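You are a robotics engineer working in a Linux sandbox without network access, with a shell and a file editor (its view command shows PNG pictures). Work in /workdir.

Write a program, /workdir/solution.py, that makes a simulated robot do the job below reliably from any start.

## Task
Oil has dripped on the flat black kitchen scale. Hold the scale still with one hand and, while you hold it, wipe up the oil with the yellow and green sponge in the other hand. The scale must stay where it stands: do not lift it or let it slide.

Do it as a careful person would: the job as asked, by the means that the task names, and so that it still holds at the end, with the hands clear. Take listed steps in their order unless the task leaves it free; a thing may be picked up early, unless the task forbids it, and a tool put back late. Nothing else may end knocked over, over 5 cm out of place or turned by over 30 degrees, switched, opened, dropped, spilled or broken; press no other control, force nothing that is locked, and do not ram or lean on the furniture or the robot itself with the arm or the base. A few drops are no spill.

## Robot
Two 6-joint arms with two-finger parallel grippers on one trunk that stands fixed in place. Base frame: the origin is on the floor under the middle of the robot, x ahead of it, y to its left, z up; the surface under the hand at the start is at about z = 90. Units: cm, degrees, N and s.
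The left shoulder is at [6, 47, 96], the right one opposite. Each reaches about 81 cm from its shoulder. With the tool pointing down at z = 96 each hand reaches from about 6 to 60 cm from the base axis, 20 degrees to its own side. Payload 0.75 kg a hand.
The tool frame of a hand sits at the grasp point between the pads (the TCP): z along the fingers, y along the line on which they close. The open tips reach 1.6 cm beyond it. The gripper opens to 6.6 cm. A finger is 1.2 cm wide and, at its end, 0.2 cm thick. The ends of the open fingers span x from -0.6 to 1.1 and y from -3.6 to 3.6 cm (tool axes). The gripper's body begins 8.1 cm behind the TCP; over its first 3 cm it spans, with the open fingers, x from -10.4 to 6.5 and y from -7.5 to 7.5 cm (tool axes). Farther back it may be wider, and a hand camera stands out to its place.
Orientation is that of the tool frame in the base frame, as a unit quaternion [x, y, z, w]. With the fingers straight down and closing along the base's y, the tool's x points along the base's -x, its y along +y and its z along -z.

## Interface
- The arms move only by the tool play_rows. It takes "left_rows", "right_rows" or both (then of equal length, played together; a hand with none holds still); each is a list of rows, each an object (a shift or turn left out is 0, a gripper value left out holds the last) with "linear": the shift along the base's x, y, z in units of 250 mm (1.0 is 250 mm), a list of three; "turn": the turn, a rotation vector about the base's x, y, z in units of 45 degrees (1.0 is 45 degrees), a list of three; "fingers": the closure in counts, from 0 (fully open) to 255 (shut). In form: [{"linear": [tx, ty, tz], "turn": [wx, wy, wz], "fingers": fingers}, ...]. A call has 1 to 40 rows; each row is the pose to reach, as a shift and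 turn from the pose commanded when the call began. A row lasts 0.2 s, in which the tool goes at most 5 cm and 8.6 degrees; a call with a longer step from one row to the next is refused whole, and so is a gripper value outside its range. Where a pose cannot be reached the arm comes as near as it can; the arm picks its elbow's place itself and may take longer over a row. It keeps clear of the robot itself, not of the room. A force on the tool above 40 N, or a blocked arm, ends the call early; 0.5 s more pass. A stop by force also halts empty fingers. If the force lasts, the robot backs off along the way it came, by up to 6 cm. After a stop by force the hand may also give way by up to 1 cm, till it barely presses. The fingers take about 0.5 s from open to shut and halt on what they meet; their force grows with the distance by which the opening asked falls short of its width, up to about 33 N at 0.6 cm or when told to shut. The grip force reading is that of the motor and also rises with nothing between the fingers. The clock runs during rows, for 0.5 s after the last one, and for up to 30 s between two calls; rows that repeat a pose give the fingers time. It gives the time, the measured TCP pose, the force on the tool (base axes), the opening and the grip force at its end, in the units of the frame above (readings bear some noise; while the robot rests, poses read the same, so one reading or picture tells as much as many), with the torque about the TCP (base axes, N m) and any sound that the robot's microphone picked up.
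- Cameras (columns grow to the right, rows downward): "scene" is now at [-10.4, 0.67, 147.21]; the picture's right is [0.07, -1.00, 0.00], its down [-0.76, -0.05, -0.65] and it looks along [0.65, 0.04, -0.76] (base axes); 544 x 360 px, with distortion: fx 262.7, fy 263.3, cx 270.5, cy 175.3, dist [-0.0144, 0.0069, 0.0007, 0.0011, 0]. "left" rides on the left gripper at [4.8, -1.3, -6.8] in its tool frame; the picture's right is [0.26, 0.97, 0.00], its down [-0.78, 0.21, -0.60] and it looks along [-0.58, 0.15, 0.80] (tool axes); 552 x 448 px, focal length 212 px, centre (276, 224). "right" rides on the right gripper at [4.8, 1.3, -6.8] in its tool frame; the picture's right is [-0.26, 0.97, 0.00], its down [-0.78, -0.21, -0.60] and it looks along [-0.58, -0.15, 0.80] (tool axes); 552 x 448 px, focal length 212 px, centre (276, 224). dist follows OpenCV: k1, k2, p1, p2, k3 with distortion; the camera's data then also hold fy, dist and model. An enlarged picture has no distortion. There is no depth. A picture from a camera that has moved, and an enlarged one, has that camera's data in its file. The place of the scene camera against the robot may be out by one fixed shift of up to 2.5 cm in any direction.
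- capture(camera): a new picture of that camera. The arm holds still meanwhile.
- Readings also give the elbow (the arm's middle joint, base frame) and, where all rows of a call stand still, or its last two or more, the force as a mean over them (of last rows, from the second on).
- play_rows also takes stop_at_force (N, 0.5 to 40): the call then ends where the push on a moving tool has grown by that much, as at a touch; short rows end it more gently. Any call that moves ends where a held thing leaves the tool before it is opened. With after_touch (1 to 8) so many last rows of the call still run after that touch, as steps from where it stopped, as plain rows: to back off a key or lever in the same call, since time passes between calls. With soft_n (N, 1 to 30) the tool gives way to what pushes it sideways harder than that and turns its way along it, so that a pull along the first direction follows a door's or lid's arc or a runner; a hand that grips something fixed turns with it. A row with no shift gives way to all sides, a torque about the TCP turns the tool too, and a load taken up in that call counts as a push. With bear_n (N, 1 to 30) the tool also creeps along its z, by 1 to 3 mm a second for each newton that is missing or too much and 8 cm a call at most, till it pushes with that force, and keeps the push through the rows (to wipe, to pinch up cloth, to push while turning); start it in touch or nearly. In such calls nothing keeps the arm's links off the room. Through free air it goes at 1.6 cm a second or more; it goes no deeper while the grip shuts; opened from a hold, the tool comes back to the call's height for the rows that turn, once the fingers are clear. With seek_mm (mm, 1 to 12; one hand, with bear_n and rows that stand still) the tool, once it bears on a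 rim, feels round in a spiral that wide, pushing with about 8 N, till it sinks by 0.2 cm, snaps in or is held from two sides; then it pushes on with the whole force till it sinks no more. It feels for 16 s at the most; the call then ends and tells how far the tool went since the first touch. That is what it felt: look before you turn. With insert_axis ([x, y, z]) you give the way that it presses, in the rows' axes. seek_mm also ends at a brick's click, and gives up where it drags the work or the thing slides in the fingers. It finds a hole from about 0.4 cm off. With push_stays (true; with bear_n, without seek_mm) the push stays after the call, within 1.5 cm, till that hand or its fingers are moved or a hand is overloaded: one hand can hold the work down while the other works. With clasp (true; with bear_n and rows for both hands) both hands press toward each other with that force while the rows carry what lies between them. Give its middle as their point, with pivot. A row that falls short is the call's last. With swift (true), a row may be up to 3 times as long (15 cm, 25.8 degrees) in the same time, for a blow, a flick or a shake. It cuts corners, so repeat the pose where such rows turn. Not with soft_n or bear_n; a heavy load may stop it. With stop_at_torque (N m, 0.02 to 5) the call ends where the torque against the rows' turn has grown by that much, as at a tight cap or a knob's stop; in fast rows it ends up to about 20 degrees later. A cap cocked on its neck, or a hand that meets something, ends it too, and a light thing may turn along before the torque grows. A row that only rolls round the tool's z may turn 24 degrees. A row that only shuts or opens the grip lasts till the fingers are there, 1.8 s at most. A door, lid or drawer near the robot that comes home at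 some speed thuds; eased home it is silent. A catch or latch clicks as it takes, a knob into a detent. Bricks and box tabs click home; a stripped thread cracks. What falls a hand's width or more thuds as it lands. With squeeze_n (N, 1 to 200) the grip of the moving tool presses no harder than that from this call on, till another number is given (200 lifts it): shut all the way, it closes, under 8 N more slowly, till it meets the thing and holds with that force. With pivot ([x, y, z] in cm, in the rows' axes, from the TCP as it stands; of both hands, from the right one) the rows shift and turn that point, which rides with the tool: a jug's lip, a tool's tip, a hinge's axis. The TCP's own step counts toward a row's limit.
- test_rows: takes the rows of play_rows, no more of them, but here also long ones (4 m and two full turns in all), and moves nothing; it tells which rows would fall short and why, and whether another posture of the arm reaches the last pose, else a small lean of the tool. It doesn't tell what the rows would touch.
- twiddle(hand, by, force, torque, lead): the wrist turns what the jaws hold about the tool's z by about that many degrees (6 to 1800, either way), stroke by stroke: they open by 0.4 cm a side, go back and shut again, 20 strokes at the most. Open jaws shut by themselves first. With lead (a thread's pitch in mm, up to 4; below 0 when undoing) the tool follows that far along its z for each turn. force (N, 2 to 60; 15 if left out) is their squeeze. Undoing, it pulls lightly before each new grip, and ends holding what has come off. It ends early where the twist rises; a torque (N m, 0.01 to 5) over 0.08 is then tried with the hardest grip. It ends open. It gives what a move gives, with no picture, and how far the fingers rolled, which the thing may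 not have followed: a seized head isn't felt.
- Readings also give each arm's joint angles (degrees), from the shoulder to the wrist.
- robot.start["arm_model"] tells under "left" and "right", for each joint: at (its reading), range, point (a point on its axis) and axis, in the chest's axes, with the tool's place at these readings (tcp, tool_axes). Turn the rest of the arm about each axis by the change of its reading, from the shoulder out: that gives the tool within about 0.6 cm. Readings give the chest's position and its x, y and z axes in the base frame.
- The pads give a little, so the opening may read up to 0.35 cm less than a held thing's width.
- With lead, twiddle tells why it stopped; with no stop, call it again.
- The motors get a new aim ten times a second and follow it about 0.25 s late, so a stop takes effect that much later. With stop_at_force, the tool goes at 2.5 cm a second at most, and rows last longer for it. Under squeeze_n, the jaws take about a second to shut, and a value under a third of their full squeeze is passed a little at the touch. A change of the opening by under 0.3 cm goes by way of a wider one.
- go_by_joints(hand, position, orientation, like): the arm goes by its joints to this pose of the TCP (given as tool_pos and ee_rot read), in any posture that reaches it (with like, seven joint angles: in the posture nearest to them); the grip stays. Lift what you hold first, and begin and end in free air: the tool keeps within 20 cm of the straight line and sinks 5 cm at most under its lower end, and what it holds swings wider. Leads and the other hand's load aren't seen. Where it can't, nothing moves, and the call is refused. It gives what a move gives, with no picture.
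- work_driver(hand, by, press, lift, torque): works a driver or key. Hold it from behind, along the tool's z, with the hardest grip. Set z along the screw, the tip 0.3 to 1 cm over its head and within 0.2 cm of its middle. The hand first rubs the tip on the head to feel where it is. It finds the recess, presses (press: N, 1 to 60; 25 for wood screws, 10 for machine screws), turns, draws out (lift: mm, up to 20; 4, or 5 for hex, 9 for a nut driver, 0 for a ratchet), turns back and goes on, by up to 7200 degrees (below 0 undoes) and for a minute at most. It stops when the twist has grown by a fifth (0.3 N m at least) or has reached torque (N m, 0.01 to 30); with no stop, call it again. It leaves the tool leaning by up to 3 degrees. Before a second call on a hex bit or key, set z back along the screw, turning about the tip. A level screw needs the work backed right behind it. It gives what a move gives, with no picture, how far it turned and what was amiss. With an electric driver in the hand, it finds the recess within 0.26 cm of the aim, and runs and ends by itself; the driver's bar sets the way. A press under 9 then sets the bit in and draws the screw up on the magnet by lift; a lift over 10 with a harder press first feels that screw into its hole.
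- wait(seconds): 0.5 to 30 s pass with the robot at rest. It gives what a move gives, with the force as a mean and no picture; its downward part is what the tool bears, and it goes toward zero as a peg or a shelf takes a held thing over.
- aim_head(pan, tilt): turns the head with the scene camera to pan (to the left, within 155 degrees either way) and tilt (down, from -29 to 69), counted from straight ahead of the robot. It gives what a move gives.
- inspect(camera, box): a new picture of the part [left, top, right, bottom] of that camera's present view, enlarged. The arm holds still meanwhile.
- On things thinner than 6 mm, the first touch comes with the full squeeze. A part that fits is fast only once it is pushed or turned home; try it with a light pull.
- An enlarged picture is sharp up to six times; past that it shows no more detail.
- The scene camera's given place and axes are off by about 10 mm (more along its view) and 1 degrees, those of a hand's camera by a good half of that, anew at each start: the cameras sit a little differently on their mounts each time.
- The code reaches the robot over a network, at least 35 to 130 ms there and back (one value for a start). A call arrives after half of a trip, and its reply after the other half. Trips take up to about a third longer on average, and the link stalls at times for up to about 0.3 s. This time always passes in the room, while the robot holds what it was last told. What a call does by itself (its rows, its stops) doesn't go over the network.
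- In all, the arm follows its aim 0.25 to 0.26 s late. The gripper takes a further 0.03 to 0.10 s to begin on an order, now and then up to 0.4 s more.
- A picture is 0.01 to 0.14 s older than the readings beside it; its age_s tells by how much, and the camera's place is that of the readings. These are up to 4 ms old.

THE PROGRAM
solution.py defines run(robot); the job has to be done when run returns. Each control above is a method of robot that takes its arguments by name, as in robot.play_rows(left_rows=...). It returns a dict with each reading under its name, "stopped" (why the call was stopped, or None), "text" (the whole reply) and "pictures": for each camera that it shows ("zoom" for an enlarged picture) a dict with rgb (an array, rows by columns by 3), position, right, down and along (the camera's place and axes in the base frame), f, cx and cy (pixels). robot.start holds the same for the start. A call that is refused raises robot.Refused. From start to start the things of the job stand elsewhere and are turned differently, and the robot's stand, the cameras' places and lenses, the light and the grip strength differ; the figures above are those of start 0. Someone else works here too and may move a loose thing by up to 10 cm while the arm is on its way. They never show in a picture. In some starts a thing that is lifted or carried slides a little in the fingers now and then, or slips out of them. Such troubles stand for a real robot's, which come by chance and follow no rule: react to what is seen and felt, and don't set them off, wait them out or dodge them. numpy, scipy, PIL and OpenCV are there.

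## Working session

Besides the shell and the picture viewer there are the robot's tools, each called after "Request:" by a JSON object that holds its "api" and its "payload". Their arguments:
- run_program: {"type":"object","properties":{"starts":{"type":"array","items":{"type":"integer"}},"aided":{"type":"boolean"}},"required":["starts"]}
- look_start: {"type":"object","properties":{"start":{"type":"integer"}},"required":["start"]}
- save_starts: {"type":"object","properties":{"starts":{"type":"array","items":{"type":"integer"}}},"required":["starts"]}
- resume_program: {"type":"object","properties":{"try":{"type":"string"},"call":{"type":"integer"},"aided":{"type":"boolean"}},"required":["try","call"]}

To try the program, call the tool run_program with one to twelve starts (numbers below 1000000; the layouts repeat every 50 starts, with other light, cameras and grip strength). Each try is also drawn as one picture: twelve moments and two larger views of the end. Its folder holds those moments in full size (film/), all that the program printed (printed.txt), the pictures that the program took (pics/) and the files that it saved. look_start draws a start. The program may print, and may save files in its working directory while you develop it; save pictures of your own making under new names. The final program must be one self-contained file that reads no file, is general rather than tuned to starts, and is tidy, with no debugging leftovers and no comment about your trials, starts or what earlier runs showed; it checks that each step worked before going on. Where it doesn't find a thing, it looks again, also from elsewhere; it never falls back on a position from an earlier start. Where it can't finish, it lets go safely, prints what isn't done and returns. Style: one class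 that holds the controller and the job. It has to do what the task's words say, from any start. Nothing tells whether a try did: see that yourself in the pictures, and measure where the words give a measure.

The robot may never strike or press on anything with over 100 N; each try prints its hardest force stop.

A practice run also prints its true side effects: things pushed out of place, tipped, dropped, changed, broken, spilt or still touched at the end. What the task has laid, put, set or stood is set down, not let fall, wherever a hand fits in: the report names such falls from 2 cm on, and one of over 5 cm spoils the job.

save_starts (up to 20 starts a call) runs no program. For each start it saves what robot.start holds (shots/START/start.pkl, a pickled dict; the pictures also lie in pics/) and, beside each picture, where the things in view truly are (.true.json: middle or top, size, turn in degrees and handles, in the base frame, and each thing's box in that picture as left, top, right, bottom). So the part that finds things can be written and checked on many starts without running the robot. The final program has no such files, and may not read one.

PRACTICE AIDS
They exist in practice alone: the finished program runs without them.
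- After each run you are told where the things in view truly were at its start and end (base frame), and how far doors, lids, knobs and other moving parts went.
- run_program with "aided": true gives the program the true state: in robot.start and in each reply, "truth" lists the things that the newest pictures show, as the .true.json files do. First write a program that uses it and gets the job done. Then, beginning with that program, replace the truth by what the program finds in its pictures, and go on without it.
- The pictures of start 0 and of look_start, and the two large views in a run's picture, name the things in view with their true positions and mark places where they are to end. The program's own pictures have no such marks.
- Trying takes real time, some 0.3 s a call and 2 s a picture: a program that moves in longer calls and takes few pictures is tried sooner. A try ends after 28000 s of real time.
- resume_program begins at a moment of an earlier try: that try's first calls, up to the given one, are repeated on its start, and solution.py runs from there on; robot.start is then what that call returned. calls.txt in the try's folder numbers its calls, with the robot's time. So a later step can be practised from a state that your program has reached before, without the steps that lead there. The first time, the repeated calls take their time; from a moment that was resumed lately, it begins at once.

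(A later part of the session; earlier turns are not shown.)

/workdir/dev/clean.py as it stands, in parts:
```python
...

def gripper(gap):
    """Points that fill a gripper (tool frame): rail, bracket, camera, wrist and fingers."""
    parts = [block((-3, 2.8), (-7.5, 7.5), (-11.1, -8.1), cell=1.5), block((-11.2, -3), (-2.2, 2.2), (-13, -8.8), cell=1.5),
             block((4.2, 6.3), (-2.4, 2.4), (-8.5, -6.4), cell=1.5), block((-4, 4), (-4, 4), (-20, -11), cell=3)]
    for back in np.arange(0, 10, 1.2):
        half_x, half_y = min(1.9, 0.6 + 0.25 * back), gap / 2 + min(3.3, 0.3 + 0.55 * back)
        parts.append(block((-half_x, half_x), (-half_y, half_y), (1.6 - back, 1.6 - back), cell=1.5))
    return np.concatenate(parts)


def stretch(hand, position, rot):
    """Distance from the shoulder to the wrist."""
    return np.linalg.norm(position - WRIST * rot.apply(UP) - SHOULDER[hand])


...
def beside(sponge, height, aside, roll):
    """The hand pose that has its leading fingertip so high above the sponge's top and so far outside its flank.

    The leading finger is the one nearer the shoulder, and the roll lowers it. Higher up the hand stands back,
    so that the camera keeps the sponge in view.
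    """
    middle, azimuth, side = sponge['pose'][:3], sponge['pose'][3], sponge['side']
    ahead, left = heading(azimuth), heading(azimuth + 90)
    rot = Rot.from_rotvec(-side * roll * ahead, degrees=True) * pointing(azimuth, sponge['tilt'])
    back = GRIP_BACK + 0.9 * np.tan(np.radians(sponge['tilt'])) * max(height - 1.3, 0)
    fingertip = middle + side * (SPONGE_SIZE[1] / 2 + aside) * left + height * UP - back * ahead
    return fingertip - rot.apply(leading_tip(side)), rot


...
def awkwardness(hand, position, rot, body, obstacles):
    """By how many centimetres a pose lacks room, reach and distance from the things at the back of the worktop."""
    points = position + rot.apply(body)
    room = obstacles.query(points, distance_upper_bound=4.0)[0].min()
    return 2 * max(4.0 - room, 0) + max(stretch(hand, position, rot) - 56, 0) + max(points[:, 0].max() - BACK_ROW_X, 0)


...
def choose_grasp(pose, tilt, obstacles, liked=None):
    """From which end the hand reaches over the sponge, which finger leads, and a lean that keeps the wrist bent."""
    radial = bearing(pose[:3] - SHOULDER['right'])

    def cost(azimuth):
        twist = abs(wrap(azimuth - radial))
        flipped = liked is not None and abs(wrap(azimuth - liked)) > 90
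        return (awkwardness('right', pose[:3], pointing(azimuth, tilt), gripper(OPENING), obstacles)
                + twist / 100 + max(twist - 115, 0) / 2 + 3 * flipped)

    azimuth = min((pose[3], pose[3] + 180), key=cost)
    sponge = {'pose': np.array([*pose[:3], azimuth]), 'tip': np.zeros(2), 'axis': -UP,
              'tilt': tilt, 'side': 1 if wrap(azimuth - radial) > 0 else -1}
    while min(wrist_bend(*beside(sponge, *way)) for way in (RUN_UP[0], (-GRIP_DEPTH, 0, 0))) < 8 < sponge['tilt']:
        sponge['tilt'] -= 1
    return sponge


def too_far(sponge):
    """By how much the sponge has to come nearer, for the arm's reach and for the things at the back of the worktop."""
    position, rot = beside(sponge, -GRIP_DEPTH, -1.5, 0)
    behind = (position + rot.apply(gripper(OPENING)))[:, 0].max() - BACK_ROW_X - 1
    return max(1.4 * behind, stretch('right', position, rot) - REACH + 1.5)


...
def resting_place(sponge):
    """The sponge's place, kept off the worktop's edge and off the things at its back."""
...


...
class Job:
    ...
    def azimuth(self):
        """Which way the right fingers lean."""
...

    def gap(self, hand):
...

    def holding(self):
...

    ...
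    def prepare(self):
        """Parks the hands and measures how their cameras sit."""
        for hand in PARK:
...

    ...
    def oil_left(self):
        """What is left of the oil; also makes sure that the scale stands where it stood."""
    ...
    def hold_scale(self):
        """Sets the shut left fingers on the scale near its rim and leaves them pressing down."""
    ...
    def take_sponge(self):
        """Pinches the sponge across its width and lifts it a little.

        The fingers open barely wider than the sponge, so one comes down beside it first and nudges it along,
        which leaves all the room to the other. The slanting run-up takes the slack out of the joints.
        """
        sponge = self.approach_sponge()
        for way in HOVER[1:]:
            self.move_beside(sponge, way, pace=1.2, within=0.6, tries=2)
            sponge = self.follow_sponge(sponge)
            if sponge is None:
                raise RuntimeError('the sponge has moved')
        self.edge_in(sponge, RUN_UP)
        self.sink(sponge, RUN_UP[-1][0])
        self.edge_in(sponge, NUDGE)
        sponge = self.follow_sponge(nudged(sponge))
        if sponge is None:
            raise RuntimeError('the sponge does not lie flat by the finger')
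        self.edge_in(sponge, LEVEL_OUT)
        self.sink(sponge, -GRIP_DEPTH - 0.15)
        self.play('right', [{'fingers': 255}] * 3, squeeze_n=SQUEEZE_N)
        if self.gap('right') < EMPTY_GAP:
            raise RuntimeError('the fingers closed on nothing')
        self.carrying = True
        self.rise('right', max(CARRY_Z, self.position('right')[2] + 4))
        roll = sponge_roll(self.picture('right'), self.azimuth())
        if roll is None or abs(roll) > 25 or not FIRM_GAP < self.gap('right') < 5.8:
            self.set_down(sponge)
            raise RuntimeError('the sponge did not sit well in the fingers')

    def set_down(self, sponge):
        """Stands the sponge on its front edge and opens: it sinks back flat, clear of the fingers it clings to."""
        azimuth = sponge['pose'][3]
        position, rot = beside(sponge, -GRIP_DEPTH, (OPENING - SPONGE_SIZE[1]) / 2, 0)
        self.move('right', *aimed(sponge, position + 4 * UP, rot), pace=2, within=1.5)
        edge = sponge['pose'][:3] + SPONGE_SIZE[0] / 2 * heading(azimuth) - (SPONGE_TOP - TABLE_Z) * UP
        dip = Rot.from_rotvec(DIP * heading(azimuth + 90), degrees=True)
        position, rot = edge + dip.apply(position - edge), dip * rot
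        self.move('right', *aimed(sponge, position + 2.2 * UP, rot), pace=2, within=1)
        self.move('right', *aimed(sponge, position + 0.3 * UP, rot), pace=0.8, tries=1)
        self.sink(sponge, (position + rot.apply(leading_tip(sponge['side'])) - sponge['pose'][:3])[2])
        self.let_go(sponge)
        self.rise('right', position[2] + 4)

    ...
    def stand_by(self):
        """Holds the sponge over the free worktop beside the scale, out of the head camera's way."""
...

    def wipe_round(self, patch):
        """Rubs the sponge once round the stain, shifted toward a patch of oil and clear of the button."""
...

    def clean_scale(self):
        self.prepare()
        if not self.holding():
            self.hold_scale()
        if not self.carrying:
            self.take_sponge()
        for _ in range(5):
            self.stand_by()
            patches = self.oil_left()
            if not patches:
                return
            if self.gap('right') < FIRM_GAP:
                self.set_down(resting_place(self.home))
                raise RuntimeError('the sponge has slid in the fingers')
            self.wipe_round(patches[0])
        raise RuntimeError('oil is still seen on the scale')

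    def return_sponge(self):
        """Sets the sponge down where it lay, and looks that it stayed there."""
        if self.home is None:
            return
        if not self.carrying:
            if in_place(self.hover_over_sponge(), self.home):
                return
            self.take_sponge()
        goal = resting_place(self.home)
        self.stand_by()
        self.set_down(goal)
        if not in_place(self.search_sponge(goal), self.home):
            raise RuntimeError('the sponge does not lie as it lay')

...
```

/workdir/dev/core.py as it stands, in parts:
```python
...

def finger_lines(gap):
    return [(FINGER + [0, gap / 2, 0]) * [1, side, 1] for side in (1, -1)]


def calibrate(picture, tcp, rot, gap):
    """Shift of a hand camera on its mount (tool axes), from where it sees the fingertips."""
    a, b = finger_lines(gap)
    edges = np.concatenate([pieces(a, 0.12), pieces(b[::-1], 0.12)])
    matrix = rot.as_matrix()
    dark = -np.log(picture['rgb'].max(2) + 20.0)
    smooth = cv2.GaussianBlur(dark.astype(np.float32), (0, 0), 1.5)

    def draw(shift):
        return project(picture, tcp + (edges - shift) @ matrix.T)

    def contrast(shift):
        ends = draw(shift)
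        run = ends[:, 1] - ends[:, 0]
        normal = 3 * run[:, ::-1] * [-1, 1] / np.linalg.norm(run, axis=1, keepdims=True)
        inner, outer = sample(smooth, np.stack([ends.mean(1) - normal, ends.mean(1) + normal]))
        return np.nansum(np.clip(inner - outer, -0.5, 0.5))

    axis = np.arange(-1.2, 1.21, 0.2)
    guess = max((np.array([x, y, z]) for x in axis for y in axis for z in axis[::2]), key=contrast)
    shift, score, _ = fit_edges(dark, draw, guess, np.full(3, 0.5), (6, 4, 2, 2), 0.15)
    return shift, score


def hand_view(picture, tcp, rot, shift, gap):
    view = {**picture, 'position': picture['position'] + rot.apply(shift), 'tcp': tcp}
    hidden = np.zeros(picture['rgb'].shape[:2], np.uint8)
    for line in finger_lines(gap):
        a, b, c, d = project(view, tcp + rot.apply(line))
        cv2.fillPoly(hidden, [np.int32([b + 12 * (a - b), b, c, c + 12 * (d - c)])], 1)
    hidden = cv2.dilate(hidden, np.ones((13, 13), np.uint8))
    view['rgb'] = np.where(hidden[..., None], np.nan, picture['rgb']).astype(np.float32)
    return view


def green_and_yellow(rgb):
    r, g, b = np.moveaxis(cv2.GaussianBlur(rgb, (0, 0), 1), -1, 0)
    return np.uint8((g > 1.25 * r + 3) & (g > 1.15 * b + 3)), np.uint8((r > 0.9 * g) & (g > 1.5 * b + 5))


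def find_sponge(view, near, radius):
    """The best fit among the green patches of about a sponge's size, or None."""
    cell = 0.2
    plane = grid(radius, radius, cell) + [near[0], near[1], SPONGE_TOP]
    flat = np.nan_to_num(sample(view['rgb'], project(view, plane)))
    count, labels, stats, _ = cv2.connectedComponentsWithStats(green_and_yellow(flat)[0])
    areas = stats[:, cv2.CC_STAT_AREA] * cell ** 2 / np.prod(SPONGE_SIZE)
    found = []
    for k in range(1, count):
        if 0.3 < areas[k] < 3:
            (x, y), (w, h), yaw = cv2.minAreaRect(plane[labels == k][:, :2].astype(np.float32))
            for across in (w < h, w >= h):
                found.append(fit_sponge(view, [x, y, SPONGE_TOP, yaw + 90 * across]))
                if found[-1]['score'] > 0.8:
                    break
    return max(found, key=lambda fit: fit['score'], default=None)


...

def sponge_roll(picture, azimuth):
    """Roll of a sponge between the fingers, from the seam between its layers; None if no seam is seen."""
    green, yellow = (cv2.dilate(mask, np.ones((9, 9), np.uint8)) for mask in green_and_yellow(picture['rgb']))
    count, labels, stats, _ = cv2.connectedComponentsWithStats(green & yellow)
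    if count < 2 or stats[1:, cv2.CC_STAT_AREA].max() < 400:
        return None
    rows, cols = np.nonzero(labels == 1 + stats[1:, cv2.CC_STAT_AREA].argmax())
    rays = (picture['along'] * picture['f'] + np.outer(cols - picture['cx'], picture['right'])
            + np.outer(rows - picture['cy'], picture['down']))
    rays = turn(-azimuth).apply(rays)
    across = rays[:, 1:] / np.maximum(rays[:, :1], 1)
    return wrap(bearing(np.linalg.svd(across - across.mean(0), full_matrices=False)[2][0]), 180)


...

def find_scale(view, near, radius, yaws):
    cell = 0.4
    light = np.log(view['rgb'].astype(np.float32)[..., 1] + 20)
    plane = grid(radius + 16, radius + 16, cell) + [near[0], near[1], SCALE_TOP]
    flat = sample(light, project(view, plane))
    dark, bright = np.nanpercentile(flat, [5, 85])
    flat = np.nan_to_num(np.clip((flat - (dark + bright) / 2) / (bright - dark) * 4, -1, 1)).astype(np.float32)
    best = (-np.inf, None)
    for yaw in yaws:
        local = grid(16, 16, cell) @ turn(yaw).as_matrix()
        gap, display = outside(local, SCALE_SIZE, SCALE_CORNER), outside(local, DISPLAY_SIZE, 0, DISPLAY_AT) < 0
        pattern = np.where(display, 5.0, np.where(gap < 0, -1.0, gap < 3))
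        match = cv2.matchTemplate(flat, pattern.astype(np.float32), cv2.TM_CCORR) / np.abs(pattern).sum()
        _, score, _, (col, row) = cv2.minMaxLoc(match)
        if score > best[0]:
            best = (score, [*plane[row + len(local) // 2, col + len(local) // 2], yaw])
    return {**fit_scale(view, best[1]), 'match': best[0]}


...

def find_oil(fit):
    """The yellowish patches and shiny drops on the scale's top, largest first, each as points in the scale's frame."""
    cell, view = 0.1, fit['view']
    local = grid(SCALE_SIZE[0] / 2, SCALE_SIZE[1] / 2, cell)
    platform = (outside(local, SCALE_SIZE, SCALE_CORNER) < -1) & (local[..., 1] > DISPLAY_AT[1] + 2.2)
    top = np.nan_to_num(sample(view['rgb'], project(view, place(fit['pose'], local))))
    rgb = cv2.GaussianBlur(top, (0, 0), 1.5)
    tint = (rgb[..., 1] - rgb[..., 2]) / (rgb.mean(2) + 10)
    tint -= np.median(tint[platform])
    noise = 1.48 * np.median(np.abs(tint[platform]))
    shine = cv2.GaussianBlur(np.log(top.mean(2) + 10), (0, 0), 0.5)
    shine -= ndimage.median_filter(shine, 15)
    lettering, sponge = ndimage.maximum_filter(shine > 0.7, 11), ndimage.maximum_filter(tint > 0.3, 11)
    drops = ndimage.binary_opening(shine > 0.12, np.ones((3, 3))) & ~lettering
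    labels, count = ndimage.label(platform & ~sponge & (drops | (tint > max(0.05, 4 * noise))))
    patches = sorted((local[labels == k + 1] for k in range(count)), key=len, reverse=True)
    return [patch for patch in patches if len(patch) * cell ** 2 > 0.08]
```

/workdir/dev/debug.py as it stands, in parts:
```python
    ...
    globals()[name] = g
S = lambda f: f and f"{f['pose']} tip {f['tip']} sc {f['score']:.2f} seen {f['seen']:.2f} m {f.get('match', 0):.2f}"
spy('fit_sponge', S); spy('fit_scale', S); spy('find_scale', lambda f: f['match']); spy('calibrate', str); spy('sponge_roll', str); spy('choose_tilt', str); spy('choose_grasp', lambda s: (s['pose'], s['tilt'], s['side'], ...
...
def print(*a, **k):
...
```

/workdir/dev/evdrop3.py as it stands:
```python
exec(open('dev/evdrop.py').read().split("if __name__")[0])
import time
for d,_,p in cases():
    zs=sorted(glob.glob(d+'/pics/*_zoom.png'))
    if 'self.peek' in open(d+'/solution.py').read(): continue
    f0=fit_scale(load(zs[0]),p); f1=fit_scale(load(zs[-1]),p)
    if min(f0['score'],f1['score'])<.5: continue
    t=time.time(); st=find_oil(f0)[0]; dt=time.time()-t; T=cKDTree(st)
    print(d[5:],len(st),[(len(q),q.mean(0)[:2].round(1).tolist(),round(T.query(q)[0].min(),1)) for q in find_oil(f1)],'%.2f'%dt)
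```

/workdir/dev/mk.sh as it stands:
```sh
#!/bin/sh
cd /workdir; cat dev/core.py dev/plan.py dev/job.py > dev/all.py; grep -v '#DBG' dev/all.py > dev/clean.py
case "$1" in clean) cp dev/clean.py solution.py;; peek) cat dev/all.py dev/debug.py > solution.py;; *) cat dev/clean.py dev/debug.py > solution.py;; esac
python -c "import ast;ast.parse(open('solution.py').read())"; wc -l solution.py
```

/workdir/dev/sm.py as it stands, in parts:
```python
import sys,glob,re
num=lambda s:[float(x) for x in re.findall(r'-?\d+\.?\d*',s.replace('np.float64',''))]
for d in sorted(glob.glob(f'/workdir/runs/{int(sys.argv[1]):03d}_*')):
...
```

```bash
cd /workdir && cat > dev/core.py.new <<'E'
"""Holds a kitchen scale down with the left hand and wipes the oil off it with a sponge in the right.

Units are cm, degrees and N. A pose of the scale or the sponge is (x, y, z, yaw) of the middle of its top.
A hand's camera is tipped by a few degrees against its reading; that "tip" is fitted along with each pose.
"""
import cv2
import numpy as np
from scipy import ndimage
from scipy.optimize import least_squares
from scipy.spatial import cKDTree
from scipy.spatial.transform import Rotation as Rot

UP = np.array([0.0, 0.0, 1.0])

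# The worktop and the things on it; places on the scale are in its own frame.
TABLE_Z = 90.0
BACK_ROW_X = 53.0
SPONGE_SIZE, SPONGE_CORNER, SPONGE_TOP, SCOURER = (9.0, 6.0), 0.8, TABLE_Z + 3.2, 0.7
SCALE_SIZE, SCALE_CORNER, SCALE_TOP = (17.0, 22.0), 2.0, TABLE_Z + 1.8
DISPLAY_AT, DISPLAY_SIZE = (0.0, -8.5), (6.05, 2.45)
BUTTON_AT = (5.5, -8.6)

# The robot; FINGER is the outline of a fingertip in the tool frame.
FINGER = np.array([[1.05, 0.86, -0.4], [0.62, 0.03, 1.6], [-0.35, 0.0, 1.5], [-1.3, 0.25, -1.4]])
FINGERTIP, OPENING, WRIST, LINK, REACH = 1.6, 6.6, 20.0, 30.3, 59.3
SHOULDER = {'left': np.array([6.0, 47.0, 96.0]), 'right': np.array([6.0, -47.0, 96.0])}
PARK = {'left': np.array([28.0, 33.0, 110.0]), 'right': np.array([28.0, -40.0, 110.0])}
LOOKOUT = {'left': np.array([28.0, 16.0, 114.0]), 'right': np.array([28.0, -20.0, 114.0])}
HEAD_AIMS = ((-5, 47), (-25, 52), (15, 42))

# Holding, gripping and letting go.
ATTEMPTS = 8
HOLD_N, WIPE_N, SQUEEZE_N = 10, 5, 9
HOLD_TILT_ROLL = (40, 230)
GRIP_DEPTH, GRIP_BACK = 2.4, 0.9
EMPTY_GAP, FIRM_GAP = 0.25, 2.8
DIP = 30
ROCKING = (7, 14, 14, 7, 0, -7, -14, -14, -7, 0, 0)

# The leading fingertip's way to the sponge: height above its top, distance from its flank, roll of the hand.
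HOVER = ((8, 1.5, 20), (4, 2.6, 20), (1.3, 2.6, 20))
RUN_UP = ((0.2, 1.7, 20), (-0.6, 0.8, 20))
NUDGE = ((-0.6, -0.3, 18), (-0.7, -0.9, 13))
LEVEL_OUT = ((-0.7, 0.0, 11), (-0.9, -0.3, 3), (-1.2, -0.45, 0))

# Wiping; LOOP is the hand's way round the stain, along and across the way it leans.
WIPE_Z = SCALE_TOP + 2.5
CARRY_Z = WIPE_Z + 3.0
STAND_BY = np.array([-7.0, -20.0])
LOOP = np.array([[-4, -2, 0], [0, -2, 0], [0, 1.5, 0], [-2.5, 3.3, 0], [-4, 3.3, 0], [-4, -2, 0]])


# Geometry

def turn(degrees):
    return Rot.from_euler('z', degrees, degrees=True)


def heading(degrees):
    return turn(degrees).apply([1.0, 0.0, 0.0])


def bearing(vector):
    return np.degrees(np.arctan2(vector[1], vector[0]))


def wrap(degrees, period=360):
    return (degrees + period / 2) % period - period / 2


def about(azimuth, degrees):
    """A turn about a level axis."""
    return Rot.from_rotvec(degrees * heading(azimuth), degrees=True)


def tipping(tip):
    return Rot.from_rotvec([tip[0], tip[1], 0], degrees=True)


def pointing(azimuth, tilt, roll=0.0):
    """The attitude of a hand whose fingers lean from straight down toward an azimuth."""
    return Rot.from_euler('ZYZ', [azimuth, 180 - tilt, roll], degrees=True)


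def place(pose, points):
    """Takes points from a thing's own frame to the base frame."""
    return points @ turn(pose[3]).as_matrix().T + pose[:3]


def grid(half_x, half_y, cell):
    x, y = (np.arange(-round(h / cell), round(h / cell) + 1) * cell for h in (half_x, half_y))
    return np.stack([*np.meshgrid(x, y), np.zeros((len(y), len(x)))], -1)


def block(*spans, cell=1.0):
    """Points that fill a box."""
    return np.stack(np.meshgrid(*[np.linspace(a, b, int((b - a) / cell) + 2) for a, b in spans]), -1).reshape(-1, 3)


def outside(points, size, corner, at=(0.0, 0.0)):
    """Signed distance from a rounded rectangle."""
    q = np.abs(points[..., :2] - at) - np.array(size) / 2 + corner
    return np.linalg.norm(np.maximum(q, 0), axis=-1) + np.minimum(q.max(-1), 0) - corner


def pieces(line, length):
    """Cuts a line of points into segments of about a length."""
    points = [a + (b - a) * t for a, b in zip(line[:-1], line[1:])
              for t in np.linspace(0, 1, max(1, round(np.linalg.norm(b - a) / length)), endpoint=False)]
    points.append(line[-1])
    return np.stack([points[:-1], points[1:]], 1)


def rim(size, corner, length, at=(0.0, 0.0)):
    """The outline of a rounded rectangle, in segments."""
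    line = [np.append((np.array(size) / 2 - corner) * sign + at, 0) + corner * heading(90 * k + a)
            for k, sign in enumerate([(1, 1), (-1, 1), (-1, -1), (1, -1)]) for a in (0, 30, 60, 90)]
    return pieces(np.array(line + line[:1]), length)


# Pictures

def project(view, points):
    ray = points - view['position']
    depth = np.maximum(ray @ view['along'], 0.1)
    x, y = ray @ view['right'] / depth, ray @ view['down'] / depth
    if view.get('dist') is not None:
        k1, k2, p1, p2 = view['dist'][:4]
        r2 = x * x + y * y
        gain = 1 + k1 * r2 + k2 * r2 * r2
        x, y = x * gain + 2 * p1 * x * y + p2 * (r2 + 2 * x * x), y * gain + p1 * (r2 + 2 * y * y) + 2 * p2 * x * y
    return np.stack([view['cx'] + view['f'] * x, view['cy'] + view.get('fy', view['f']) * y], -1) - 0.5


def sample(image, pixels):
    """The image's values at these pixels; NaN outside it."""
    pixels = np.clip(pixels, -1e4, 1e4).astype(np.float32)
    return cv2.remap(image.astype(np.float32), pixels[..., 0], pixels[..., 1], cv2.INTER_LINEAR,
                     borderMode=cv2.BORDER_CONSTANT, borderValue=(np.nan,) * 3)


def tipped(view, tip):
    """The view of a camera that is tipped about its hand's grasp point."""
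    r = tipping(tip)
    pivot = view.get('tcp', view['position'])
    return {**view, 'position': pivot + r.apply(view['position'] - pivot),
            **{k: r.apply(view[k]) for k in ('right', 'down', 'along')}}


def faces(view, pose, border, slope):
    """Which segments of a thing's border have their side wall turned toward the camera."""
    ends = place(np.array(pose), border)
    normal = np.cross(ends[:, 1] - ends[:, 0], UP)
    ray = view['position'] - ends.mean(1)
    return (normal * ray).sum(1) / np.linalg.norm(normal, axis=1) > slope * ray[:, 2]


def fit_edges(feature, draw, guess, spread, reaches, step):
    """Fits the pixel segments draw(params) to where the feature falls, from their inner side, by a step or more.

    Gives the parameters and the share of the visible segments that lie on such an edge.
    """
    feature = cv2.GaussianBlur(feature.astype(np.float32), (0, 0), 0.7)
    guess = params = np.array(guess, float)
    for reach in reaches:
        ends = draw(params)
        middle, run = ends.mean(1), ends[:, 1] - ends[:, 0]
        normal = run[:, ::-1] * [-1, 1] / (np.linalg.norm(run, axis=1, keepdims=True) + 1e-9)
        shifts = np.arange(-reach - 1.5, reach + 1.6, 0.5)
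        profile = sample(feature, middle[:, None] + shifts[:, None] * normal[:, None])
        drop = np.nan_to_num(profile[:, :-6] - profile[:, 6:])
        seen = np.isfinite(profile[:, len(shifts) // 2])
        peak = drop.max(1, keepdims=True)
        offset = shifts[3:-3][drop.argmax(1)][:, None]
        weight = np.maximum(drop - 0.6 * peak, 0) * (np.abs(shifts[3:-3] - offset) <= 2) + 1e-9
        offset = (weight * shifts[3:-3]).sum(1) / weight.sum(1)
        use = seen & (peak[:, 0] > step)
        if use.sum() < 12:
            return params, 0.0
        goal = middle + offset[:, None] * normal

        def miss(p):
            return ((draw(p).mean(1) - goal) * normal).sum(1)[use]

        soft = max(0.7, reach / 4)
        params = least_squares(lambda p: np.r_[np.arcsinh(miss(p) / soft), 2 * (p - guess) / spread], params,
                               x_scale=spread, loss='soft_l1', max_nfev=15).x
    return params, (np.abs(miss(params)) < 1.5).sum() / seen.sum()


def fit_pose(view, feature, edges, guess, reaches, step):
    """Fits a thing's pose, and the tip of a hand's camera, to the thing's edges."""
    spread = np.array([3, 3, 1.5, 10, 4, 4] if 'tcp' in view else [3, 3, 1.5, 10, 0.01, 0.01], float)
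    p, score = fit_edges(feature, lambda p: project(tipped(view, p[4:]), place(p, edges)), guess, spread, reaches, step)
    return {'pose': p[:4], 'tip': p[4:], 'score': score, 'view': tipped(view, p[4:])}


E
python - <<'E'
import re
old=open('dev/core.py').read(); new=open('dev/core.py.new').read()
def fn(name):
    m=re.search(r'^def '+name+r'\(.*?(?=^def |\Z)',old,re.S|re.M); return m.group(0).rstrip()+'\n\n\n'
body=''.join(fn(n) for n in ['finger_lines','calibrate','hand_view','green_and_yellow','fit_sponge','find_sponge','sponge_roll','fit_scale','find_scale','find_oil'])
body=body.replace("    shift, score, _ = fit_edges(dark, draw, guess, np.full(3, 0.5), (6, 4, 2, 2), 0.15)\n    return shift, score\n","    return fit_edges(dark, draw, guess, np.full(3, 0.5), (6, 4, 2, 2), 0.15)\n")
body=body.replace("def hand_view(picture, tcp, rot, shift, gap):\n",'def hand_view(picture, tcp, rot, shift, gap):\n    """A hand camera\'s picture with its place corrected and the fingers blanked out."""\n')
body=body.replace("def find_scale(view, near, radius, yaws):\n",'def find_scale(view, near, radius, yaws):\n    """The place and yaw at which a dark slab with a bright display matches the picture best."""\n')
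body=body.replace('"""The yellowish patches and shiny drops on the scale\'s top, largest first, each as points in the scale\'s frame."""','"""The yellowish patches and shiny drops on the scale\'s top, largest first, as points in the scale\'s frame."""')
open('dev/core.py','w').write(new+body.rstrip()+'\n')
p=open('dev/plan.py').read()
p='\n\n# Planning\n\n'+p[p.index('def gripper'):]
p=p.replace("""    parts = [block((-3, 2.8), (-7.5, 7.5), (-11.1, -8.1), cell=1.5), block((-11.2, -3), (-2.2, 2.2), (-13, -8.8), cell=1.5),
             block((4.2, 6.3), (-2.4, 2.4), (-8.5, -6.4), cell=1.5), block((-4, 4), (-4, 4), (-20, -11), cell=3)]""",
"""    parts = [block((-3, 2.8), (-7.5, 7.5), (-11.1, -8.1), cell=1.5),
             block((-11.2, -3), (-2.2, 2.2), (-13, -8.8), cell=1.5),
             block((4.2, 6.3), (-2.4, 2.4), (-8.5, -6.4), cell=1.5),
             block((-4, 4), (-4, 4), (-20, -11), cell=3)]""")
p=p.replace("rot = Rot.from_rotvec(-side * roll * ahead, degrees=True) * pointing","rot = about(azimuth, -side * roll) * pointing")
p=p.replace("""    return 2 * max(4.0 - room, 0) + max(stretch(hand, position, rot) - 56, 0) + max(points[:, 0].max() - BACK_ROW_X, 0)""",
"""    return 2 * max(4 - room, 0) + max(stretch(hand, position, rot) - 56, 0) + max(points[:, 0].max() - BACK_ROW_X, 0)""")
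p=p.replace('''"""From which end the hand reaches over the sponge, which finger leads, and a lean that keeps the wrist bent."""''',
'''"""The sponge as the job knows it: its pose, turned the way the hand leans, that lean and the leading finger."""''')
p=p.replace('''"""By how much the sponge has to come nearer, for the arm's reach and for the things at the back of the worktop."""''','''"""By how much the sponge has to come nearer, for the arm's reach and the things at the back of the worktop."""''')
open('dev/plan.py','w').write(p)
j=open('dev/job.py').read()
j=j.replace("""            self.set_down(sponge)
            raise RuntimeError('the sponge did not sit well""","""            self.set_down(sponge, np.clip(0.6 * (roll or 0), -40, 40))
            raise RuntimeError('the sponge did not sit well""")
j=j.replace("def set_down(self, sponge):","def set_down(self, sponge, roll=0.0):")
j=j.replace('''"""Stands the sponge on its front edge and opens: it sinks back flat, clear of the fingers it clings to."""''',
'''"""Stands the sponge on its front edge and opens: it sinks back flat, clear of the fingers it clings to.

        A sponge that sits rolled in the grip is turned back by that roll, so that it cannot land on its side.
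        """''')
j=j.replace("dip = Rot.from_rotvec(DIP * heading(azimuth + 90), degrees=True)","dip = about(azimuth + 90, DIP) * about(azimuth, -roll)")
a=j.index("    def clean_scale"); b=j.index("    def return_sponge")
j=j[:a]+'''    def clean_scale(self):
        """Wipes until no oil is seen, and once more for the film that is too thin to see."""
        self.prepare()
        if not self.holding():
            self.hold_scale()
        if not self.carrying:
            self.take_sponge()
        looked_clean = False
        for _ in range(7):
            self.stand_by()
            patches = self.oil_left()
            if looked_clean and not patches:
                return
            looked_clean = not patches
            if self.gap('right') < FIRM_GAP:
                self.set_down(resting_place(self.home))
                raise RuntimeError('the sponge has slid in the fingers')
            self.wipe_round(patches[0] if patches else self.stain)
        raise RuntimeError('oil is still seen on the scale')

'''+j[b:]
open('dev/job.py','w').write(j)
d=open('dev/debug.py').read().replace(" seen {f['seen']:.2f}"," seen 1.00"); open('dev/debug.py','w').write(d)
E
rm dev/core.py.new; dev/mk.sh; awk 'length>120{print FILENAME": "FNR": "length}' dev/clean.py; python -m pyflakes dev/clean.py 2>&1 | head; python dev/evdrop3.py | sed 's/np.float64//g' | head -5
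```

```text
930 solution.py
python3.13: No module named pyflakes
009_start0 1972 [] 0.12
021_start50 1911 [] 0.11
021_start53 1917 [(67, [6.8, -5.9], (8.2))] 0.11
021_start54 2084 [(19, [-2.3, 0.6], (0.1))] 0.11
021_start56 1910 [] 0.11
```

Request:
{"api": "run_program", "payload": {"starts": [37,66,100,124], "aided": true}}

```text
start 37: the program ran to its end; ended at 153 s after 113 calls; force stops 0; side effects: none; picture: runs/034_start37/film.png
truly, at the start (base frame, cm): sponge middle [40.6, -19.5, 91.6]; kitchen scale middle [41.3, 5.6, 90.9], turned 18.0 degrees; kitchen scale tare button middle [49.2, -0.9, 91.9], slid to -0.0 (shut 0.0, open 0.2); jug of lye solution middle [64.0, 30.0, 97.2], turned 110.0 degrees
truly, at the end (base frame, cm): sponge middle [40.1, -19.2, 91.6]; kitchen scale middle [41.3, 5.6, 90.9], turned 17.0 degrees; splash goggles middle [56.6, 49.1, 91.9], turned -87.0 degrees; jug of lye solution middle [64.0, 30.0, 97.2], turned 110.0 degrees; cordless stick blender middle [67.5, -38.5, 108.5], turned -90.0 degrees; kitchen scale tare button middle [49.1, -1.0, 91.9], slid to -0.0 (shut 0.0, open 0.2); saucepan of soap batter middle [68.5, -31.4, 96.3], turned -90.0 degrees
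truly, parts that move: kitchen scale tare button slides from 0 (shut) to 2 (open) mm: -0 at the start, -0 to -0 on the way, -0 at the end; induction plate heat dial turns from 210 (shut) to 0 (open) degrees: 210 at the start, 210 to 210 on the way, 210 at the end
Setback: the sponge did not sit well in the fingers.
Done: wiping up the oil.
Done: putting the sponge back.
Done: taking the hands away.

start 66: the program ran to its end; ended at 113 s after 76 calls; force stops 0; side effects: none; picture: runs/034_start66/film.png
truly, at the start (base frame, cm): sponge middle [45.8, -24.6, 91.6]; kitchen scale middle [43.1, -1.0, 90.9], turned -150.0 degrees; kitchen scale tare button middle [34.0, 3.7, 91.9], slid to -0.0 (shut 0.0, open 0.2); jug of lye solution middle [64.0, 25.0, 97.2], turned 110.0 degrees
truly, at the end (base frame, cm): sponge middle [44.2, -24.1, 91.6]; kitchen scale middle [43.1, -1.1, 90.9], turned -150.0 degrees; splash goggles middle [56.6, 44.1, 91.9], turned -87.0 degrees; kitchen scale tare button middle [34.1, 3.7, 91.9], slid to -0.0 (shut 0.0, open 0.2); cordless stick blender middle [67.5, -43.5, 108.5], turned -90.0 degrees; jug of lye solution middle [64.0, 25.0, 97.2], turned 110.0 degrees; lid middle [68.0, 49.0, 113.3], turned -70.0 degrees; bottle of olive oil middle [68.0, 49.0, 101.9], turned -70.0 degrees; saucepan of soap batter middle [68.5, -36.4, 96.3], turned -90.0 degrees
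truly, parts that move: kitchen scale tare button slides from 0 (shut) to 2 (open) mm: -0 at the start, -0 to -0 on the way, -0 at the end; induction plate heat dial turns from 210 (shut) to 0 (open) degrees: 210 at the start, 210 to 210 on the way, 210 at the end
Done: wiping up the oil.
Done: putting the sponge back.
Done: taking the hands away.

start 100: the program ran to its end; ended at 142 s after 90 calls; force stops 0; side effects: none; picture: runs/034_start100/film.png
truly, at the start (base frame, cm): sponge middle [47.0, -7.9, 91.6]; kitchen scale middle [43.0, 10.0, 90.9], turned -90.0 degrees; kitchen scale tare button middle [34.4, 4.5, 91.9], slid to -0.0 (shut 0.0, open 0.2); probe thermometer middle [58.0, -87.1, 90.9], turned -90.0 degrees; jug of lye solution middle [64.0, 35.0, 97.2], turned 110.0 degrees; spatula with a wooden handle middle [73.5, -68.5, 90.6], turned -178.0 degrees
truly, at the end (base frame, cm): sponge middle [43.5, -7.0, 91.6]; kitchen scale middle [43.2, 9.9, 90.9], turned -90.0 degrees; kitchen scale tare button middle [34.6, 4.3, 91.9], slid to -0.0 (shut 0.0, open 0.2); splash goggles middle [56.6, 54.1, 91.9], turned -87.0 degrees; jug of lye solution middle [64.0, 35.0, 97.2], turned 110.0 degrees; cordless stick blender middle [67.5, -33.5, 108.5], turned -90.0 degrees
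truly, parts that move: kitchen scale tare button slides from 0 (shut) to 2 (open) mm: -0 at the start, -0 to -0 on the way, -0 at the end
Done: wiping up the oil.
Done: putting the sponge back.
Done: taking the hands away.

start 124: the program ran to its end; ended at 144 s after 91 calls; force stops 0; side effects: none; picture: runs/034_start124/film.png
truly, at the start (base frame, cm): sponge middle [44.9, -10.0, 91.6]; kitchen scale middle [43.0, 5.0, 90.9], turned -90.0 degrees; kitchen scale tare button middle [34.4, -0.5, 91.9], slid to -0.0 (shut 0.0, open 0.2); probe thermometer middle [58.0, -92.1, 90.9], turned -90.0 degrees; jug of lye solution middle [64.0, 30.0, 97.2], turned 110.0 degrees
truly, at the end (base frame, cm): sponge middle [44.1, -8.6, 91.6]; kitchen scale middle [43.1, 4.9, 90.9], turned -90.0 degrees; splash goggles middle [56.6, 49.1, 91.9], turned -87.0 degrees; cordless stick blender middle [67.5, -38.5, 108.5], turned -90.0 degrees; kitchen scale tare button middle [34.5, -0.6, 91.9], slid to -0.0 (shut 0.0, open 0.2); jug of lye solution middle [64.0, 30.0, 97.2], turned 110.0 degrees; saucepan of soap batter middle [68.5, -31.4, 96.3], turned -90.0 degrees
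truly, parts that move: kitchen scale tare button slides from 0 (shut) to 2 (open) mm: -0 at the start, -0 to -0 on the way, -0 at the end
Done: wiping up the oil.
Done: putting the sponge back.
Done: taking the hands away.
```

```bash
cd /workdir && python dev/sm.py 34 | cut -c1-250; grep -c "let_go" runs/034_*/log.txt; python - <<'E'
from PIL import Image
im=Image.open('runs/034_start124/film.png'); print(im.size)
E
```

```text
100: oil[19.26]
   G t37 tw57 y-79
   G t37 tw52 y-80 nudged sc0.96 dz-0.1 dyaw3 roll -0.9 gap 4.45 c96.3 y-74 oil[19.34] oil[] g4.45 oil[] g4.01 | rel c94.3 t97.7 ->91.6,93.2 y80 sc0.94 dz0.1
124: oil[19.37]
   G t32 tw56 y-79
   G t32 tw53 y-79 nudged sc0.99 dz0.2 dyaw5 roll -1.4 gap 4.16 c95.1 y-70 oil[19.63] oil[] g4.16 oil[] g3.96 | rel c93.5 t97.1 ->92.1,94.2 y-84 sc1.00 dz-0.1 sc1.00 dz-0.5
37: oil[20.02]
   G t32 tw19 y56 roll 42.7 gap 3.45 c95.5 y58 | rel c93.9 t98.2 ->91.6,93.2 y59 sc1.00 dz-0.1 !!the sponge did not sit well in the fingers.
   G t32 tw22 y59 nudged sc0.96 dz-0.1 dyaw0 roll 5.02 gap 4.13 c95.6 y57 oil[20.79, 0.14] oil[0.14] g4.13 oil[0.09] g4.13 | rel c94.5 t98.1 ->91.6,93.2 y50 sc0.97 dz-0.1
66: oil[19.34]
   G t32 tw-87 y-58 nudged sc0.98 dz-0.1 dyaw-4 roll 7.10 gap 4.29 c95.3 y-65 oil[19.22] oil[] g3.78 oil[] g3.63 | rel c94.4 t98.1 ->91.6,93.2 y-57 sc1.00 dz-1.7
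runs/034_start100/log.txt:2
runs/034_start124/log.txt:4
runs/034_start37/log.txt:4
runs/034_start66/log.txt:2
(1280, 1000)
```

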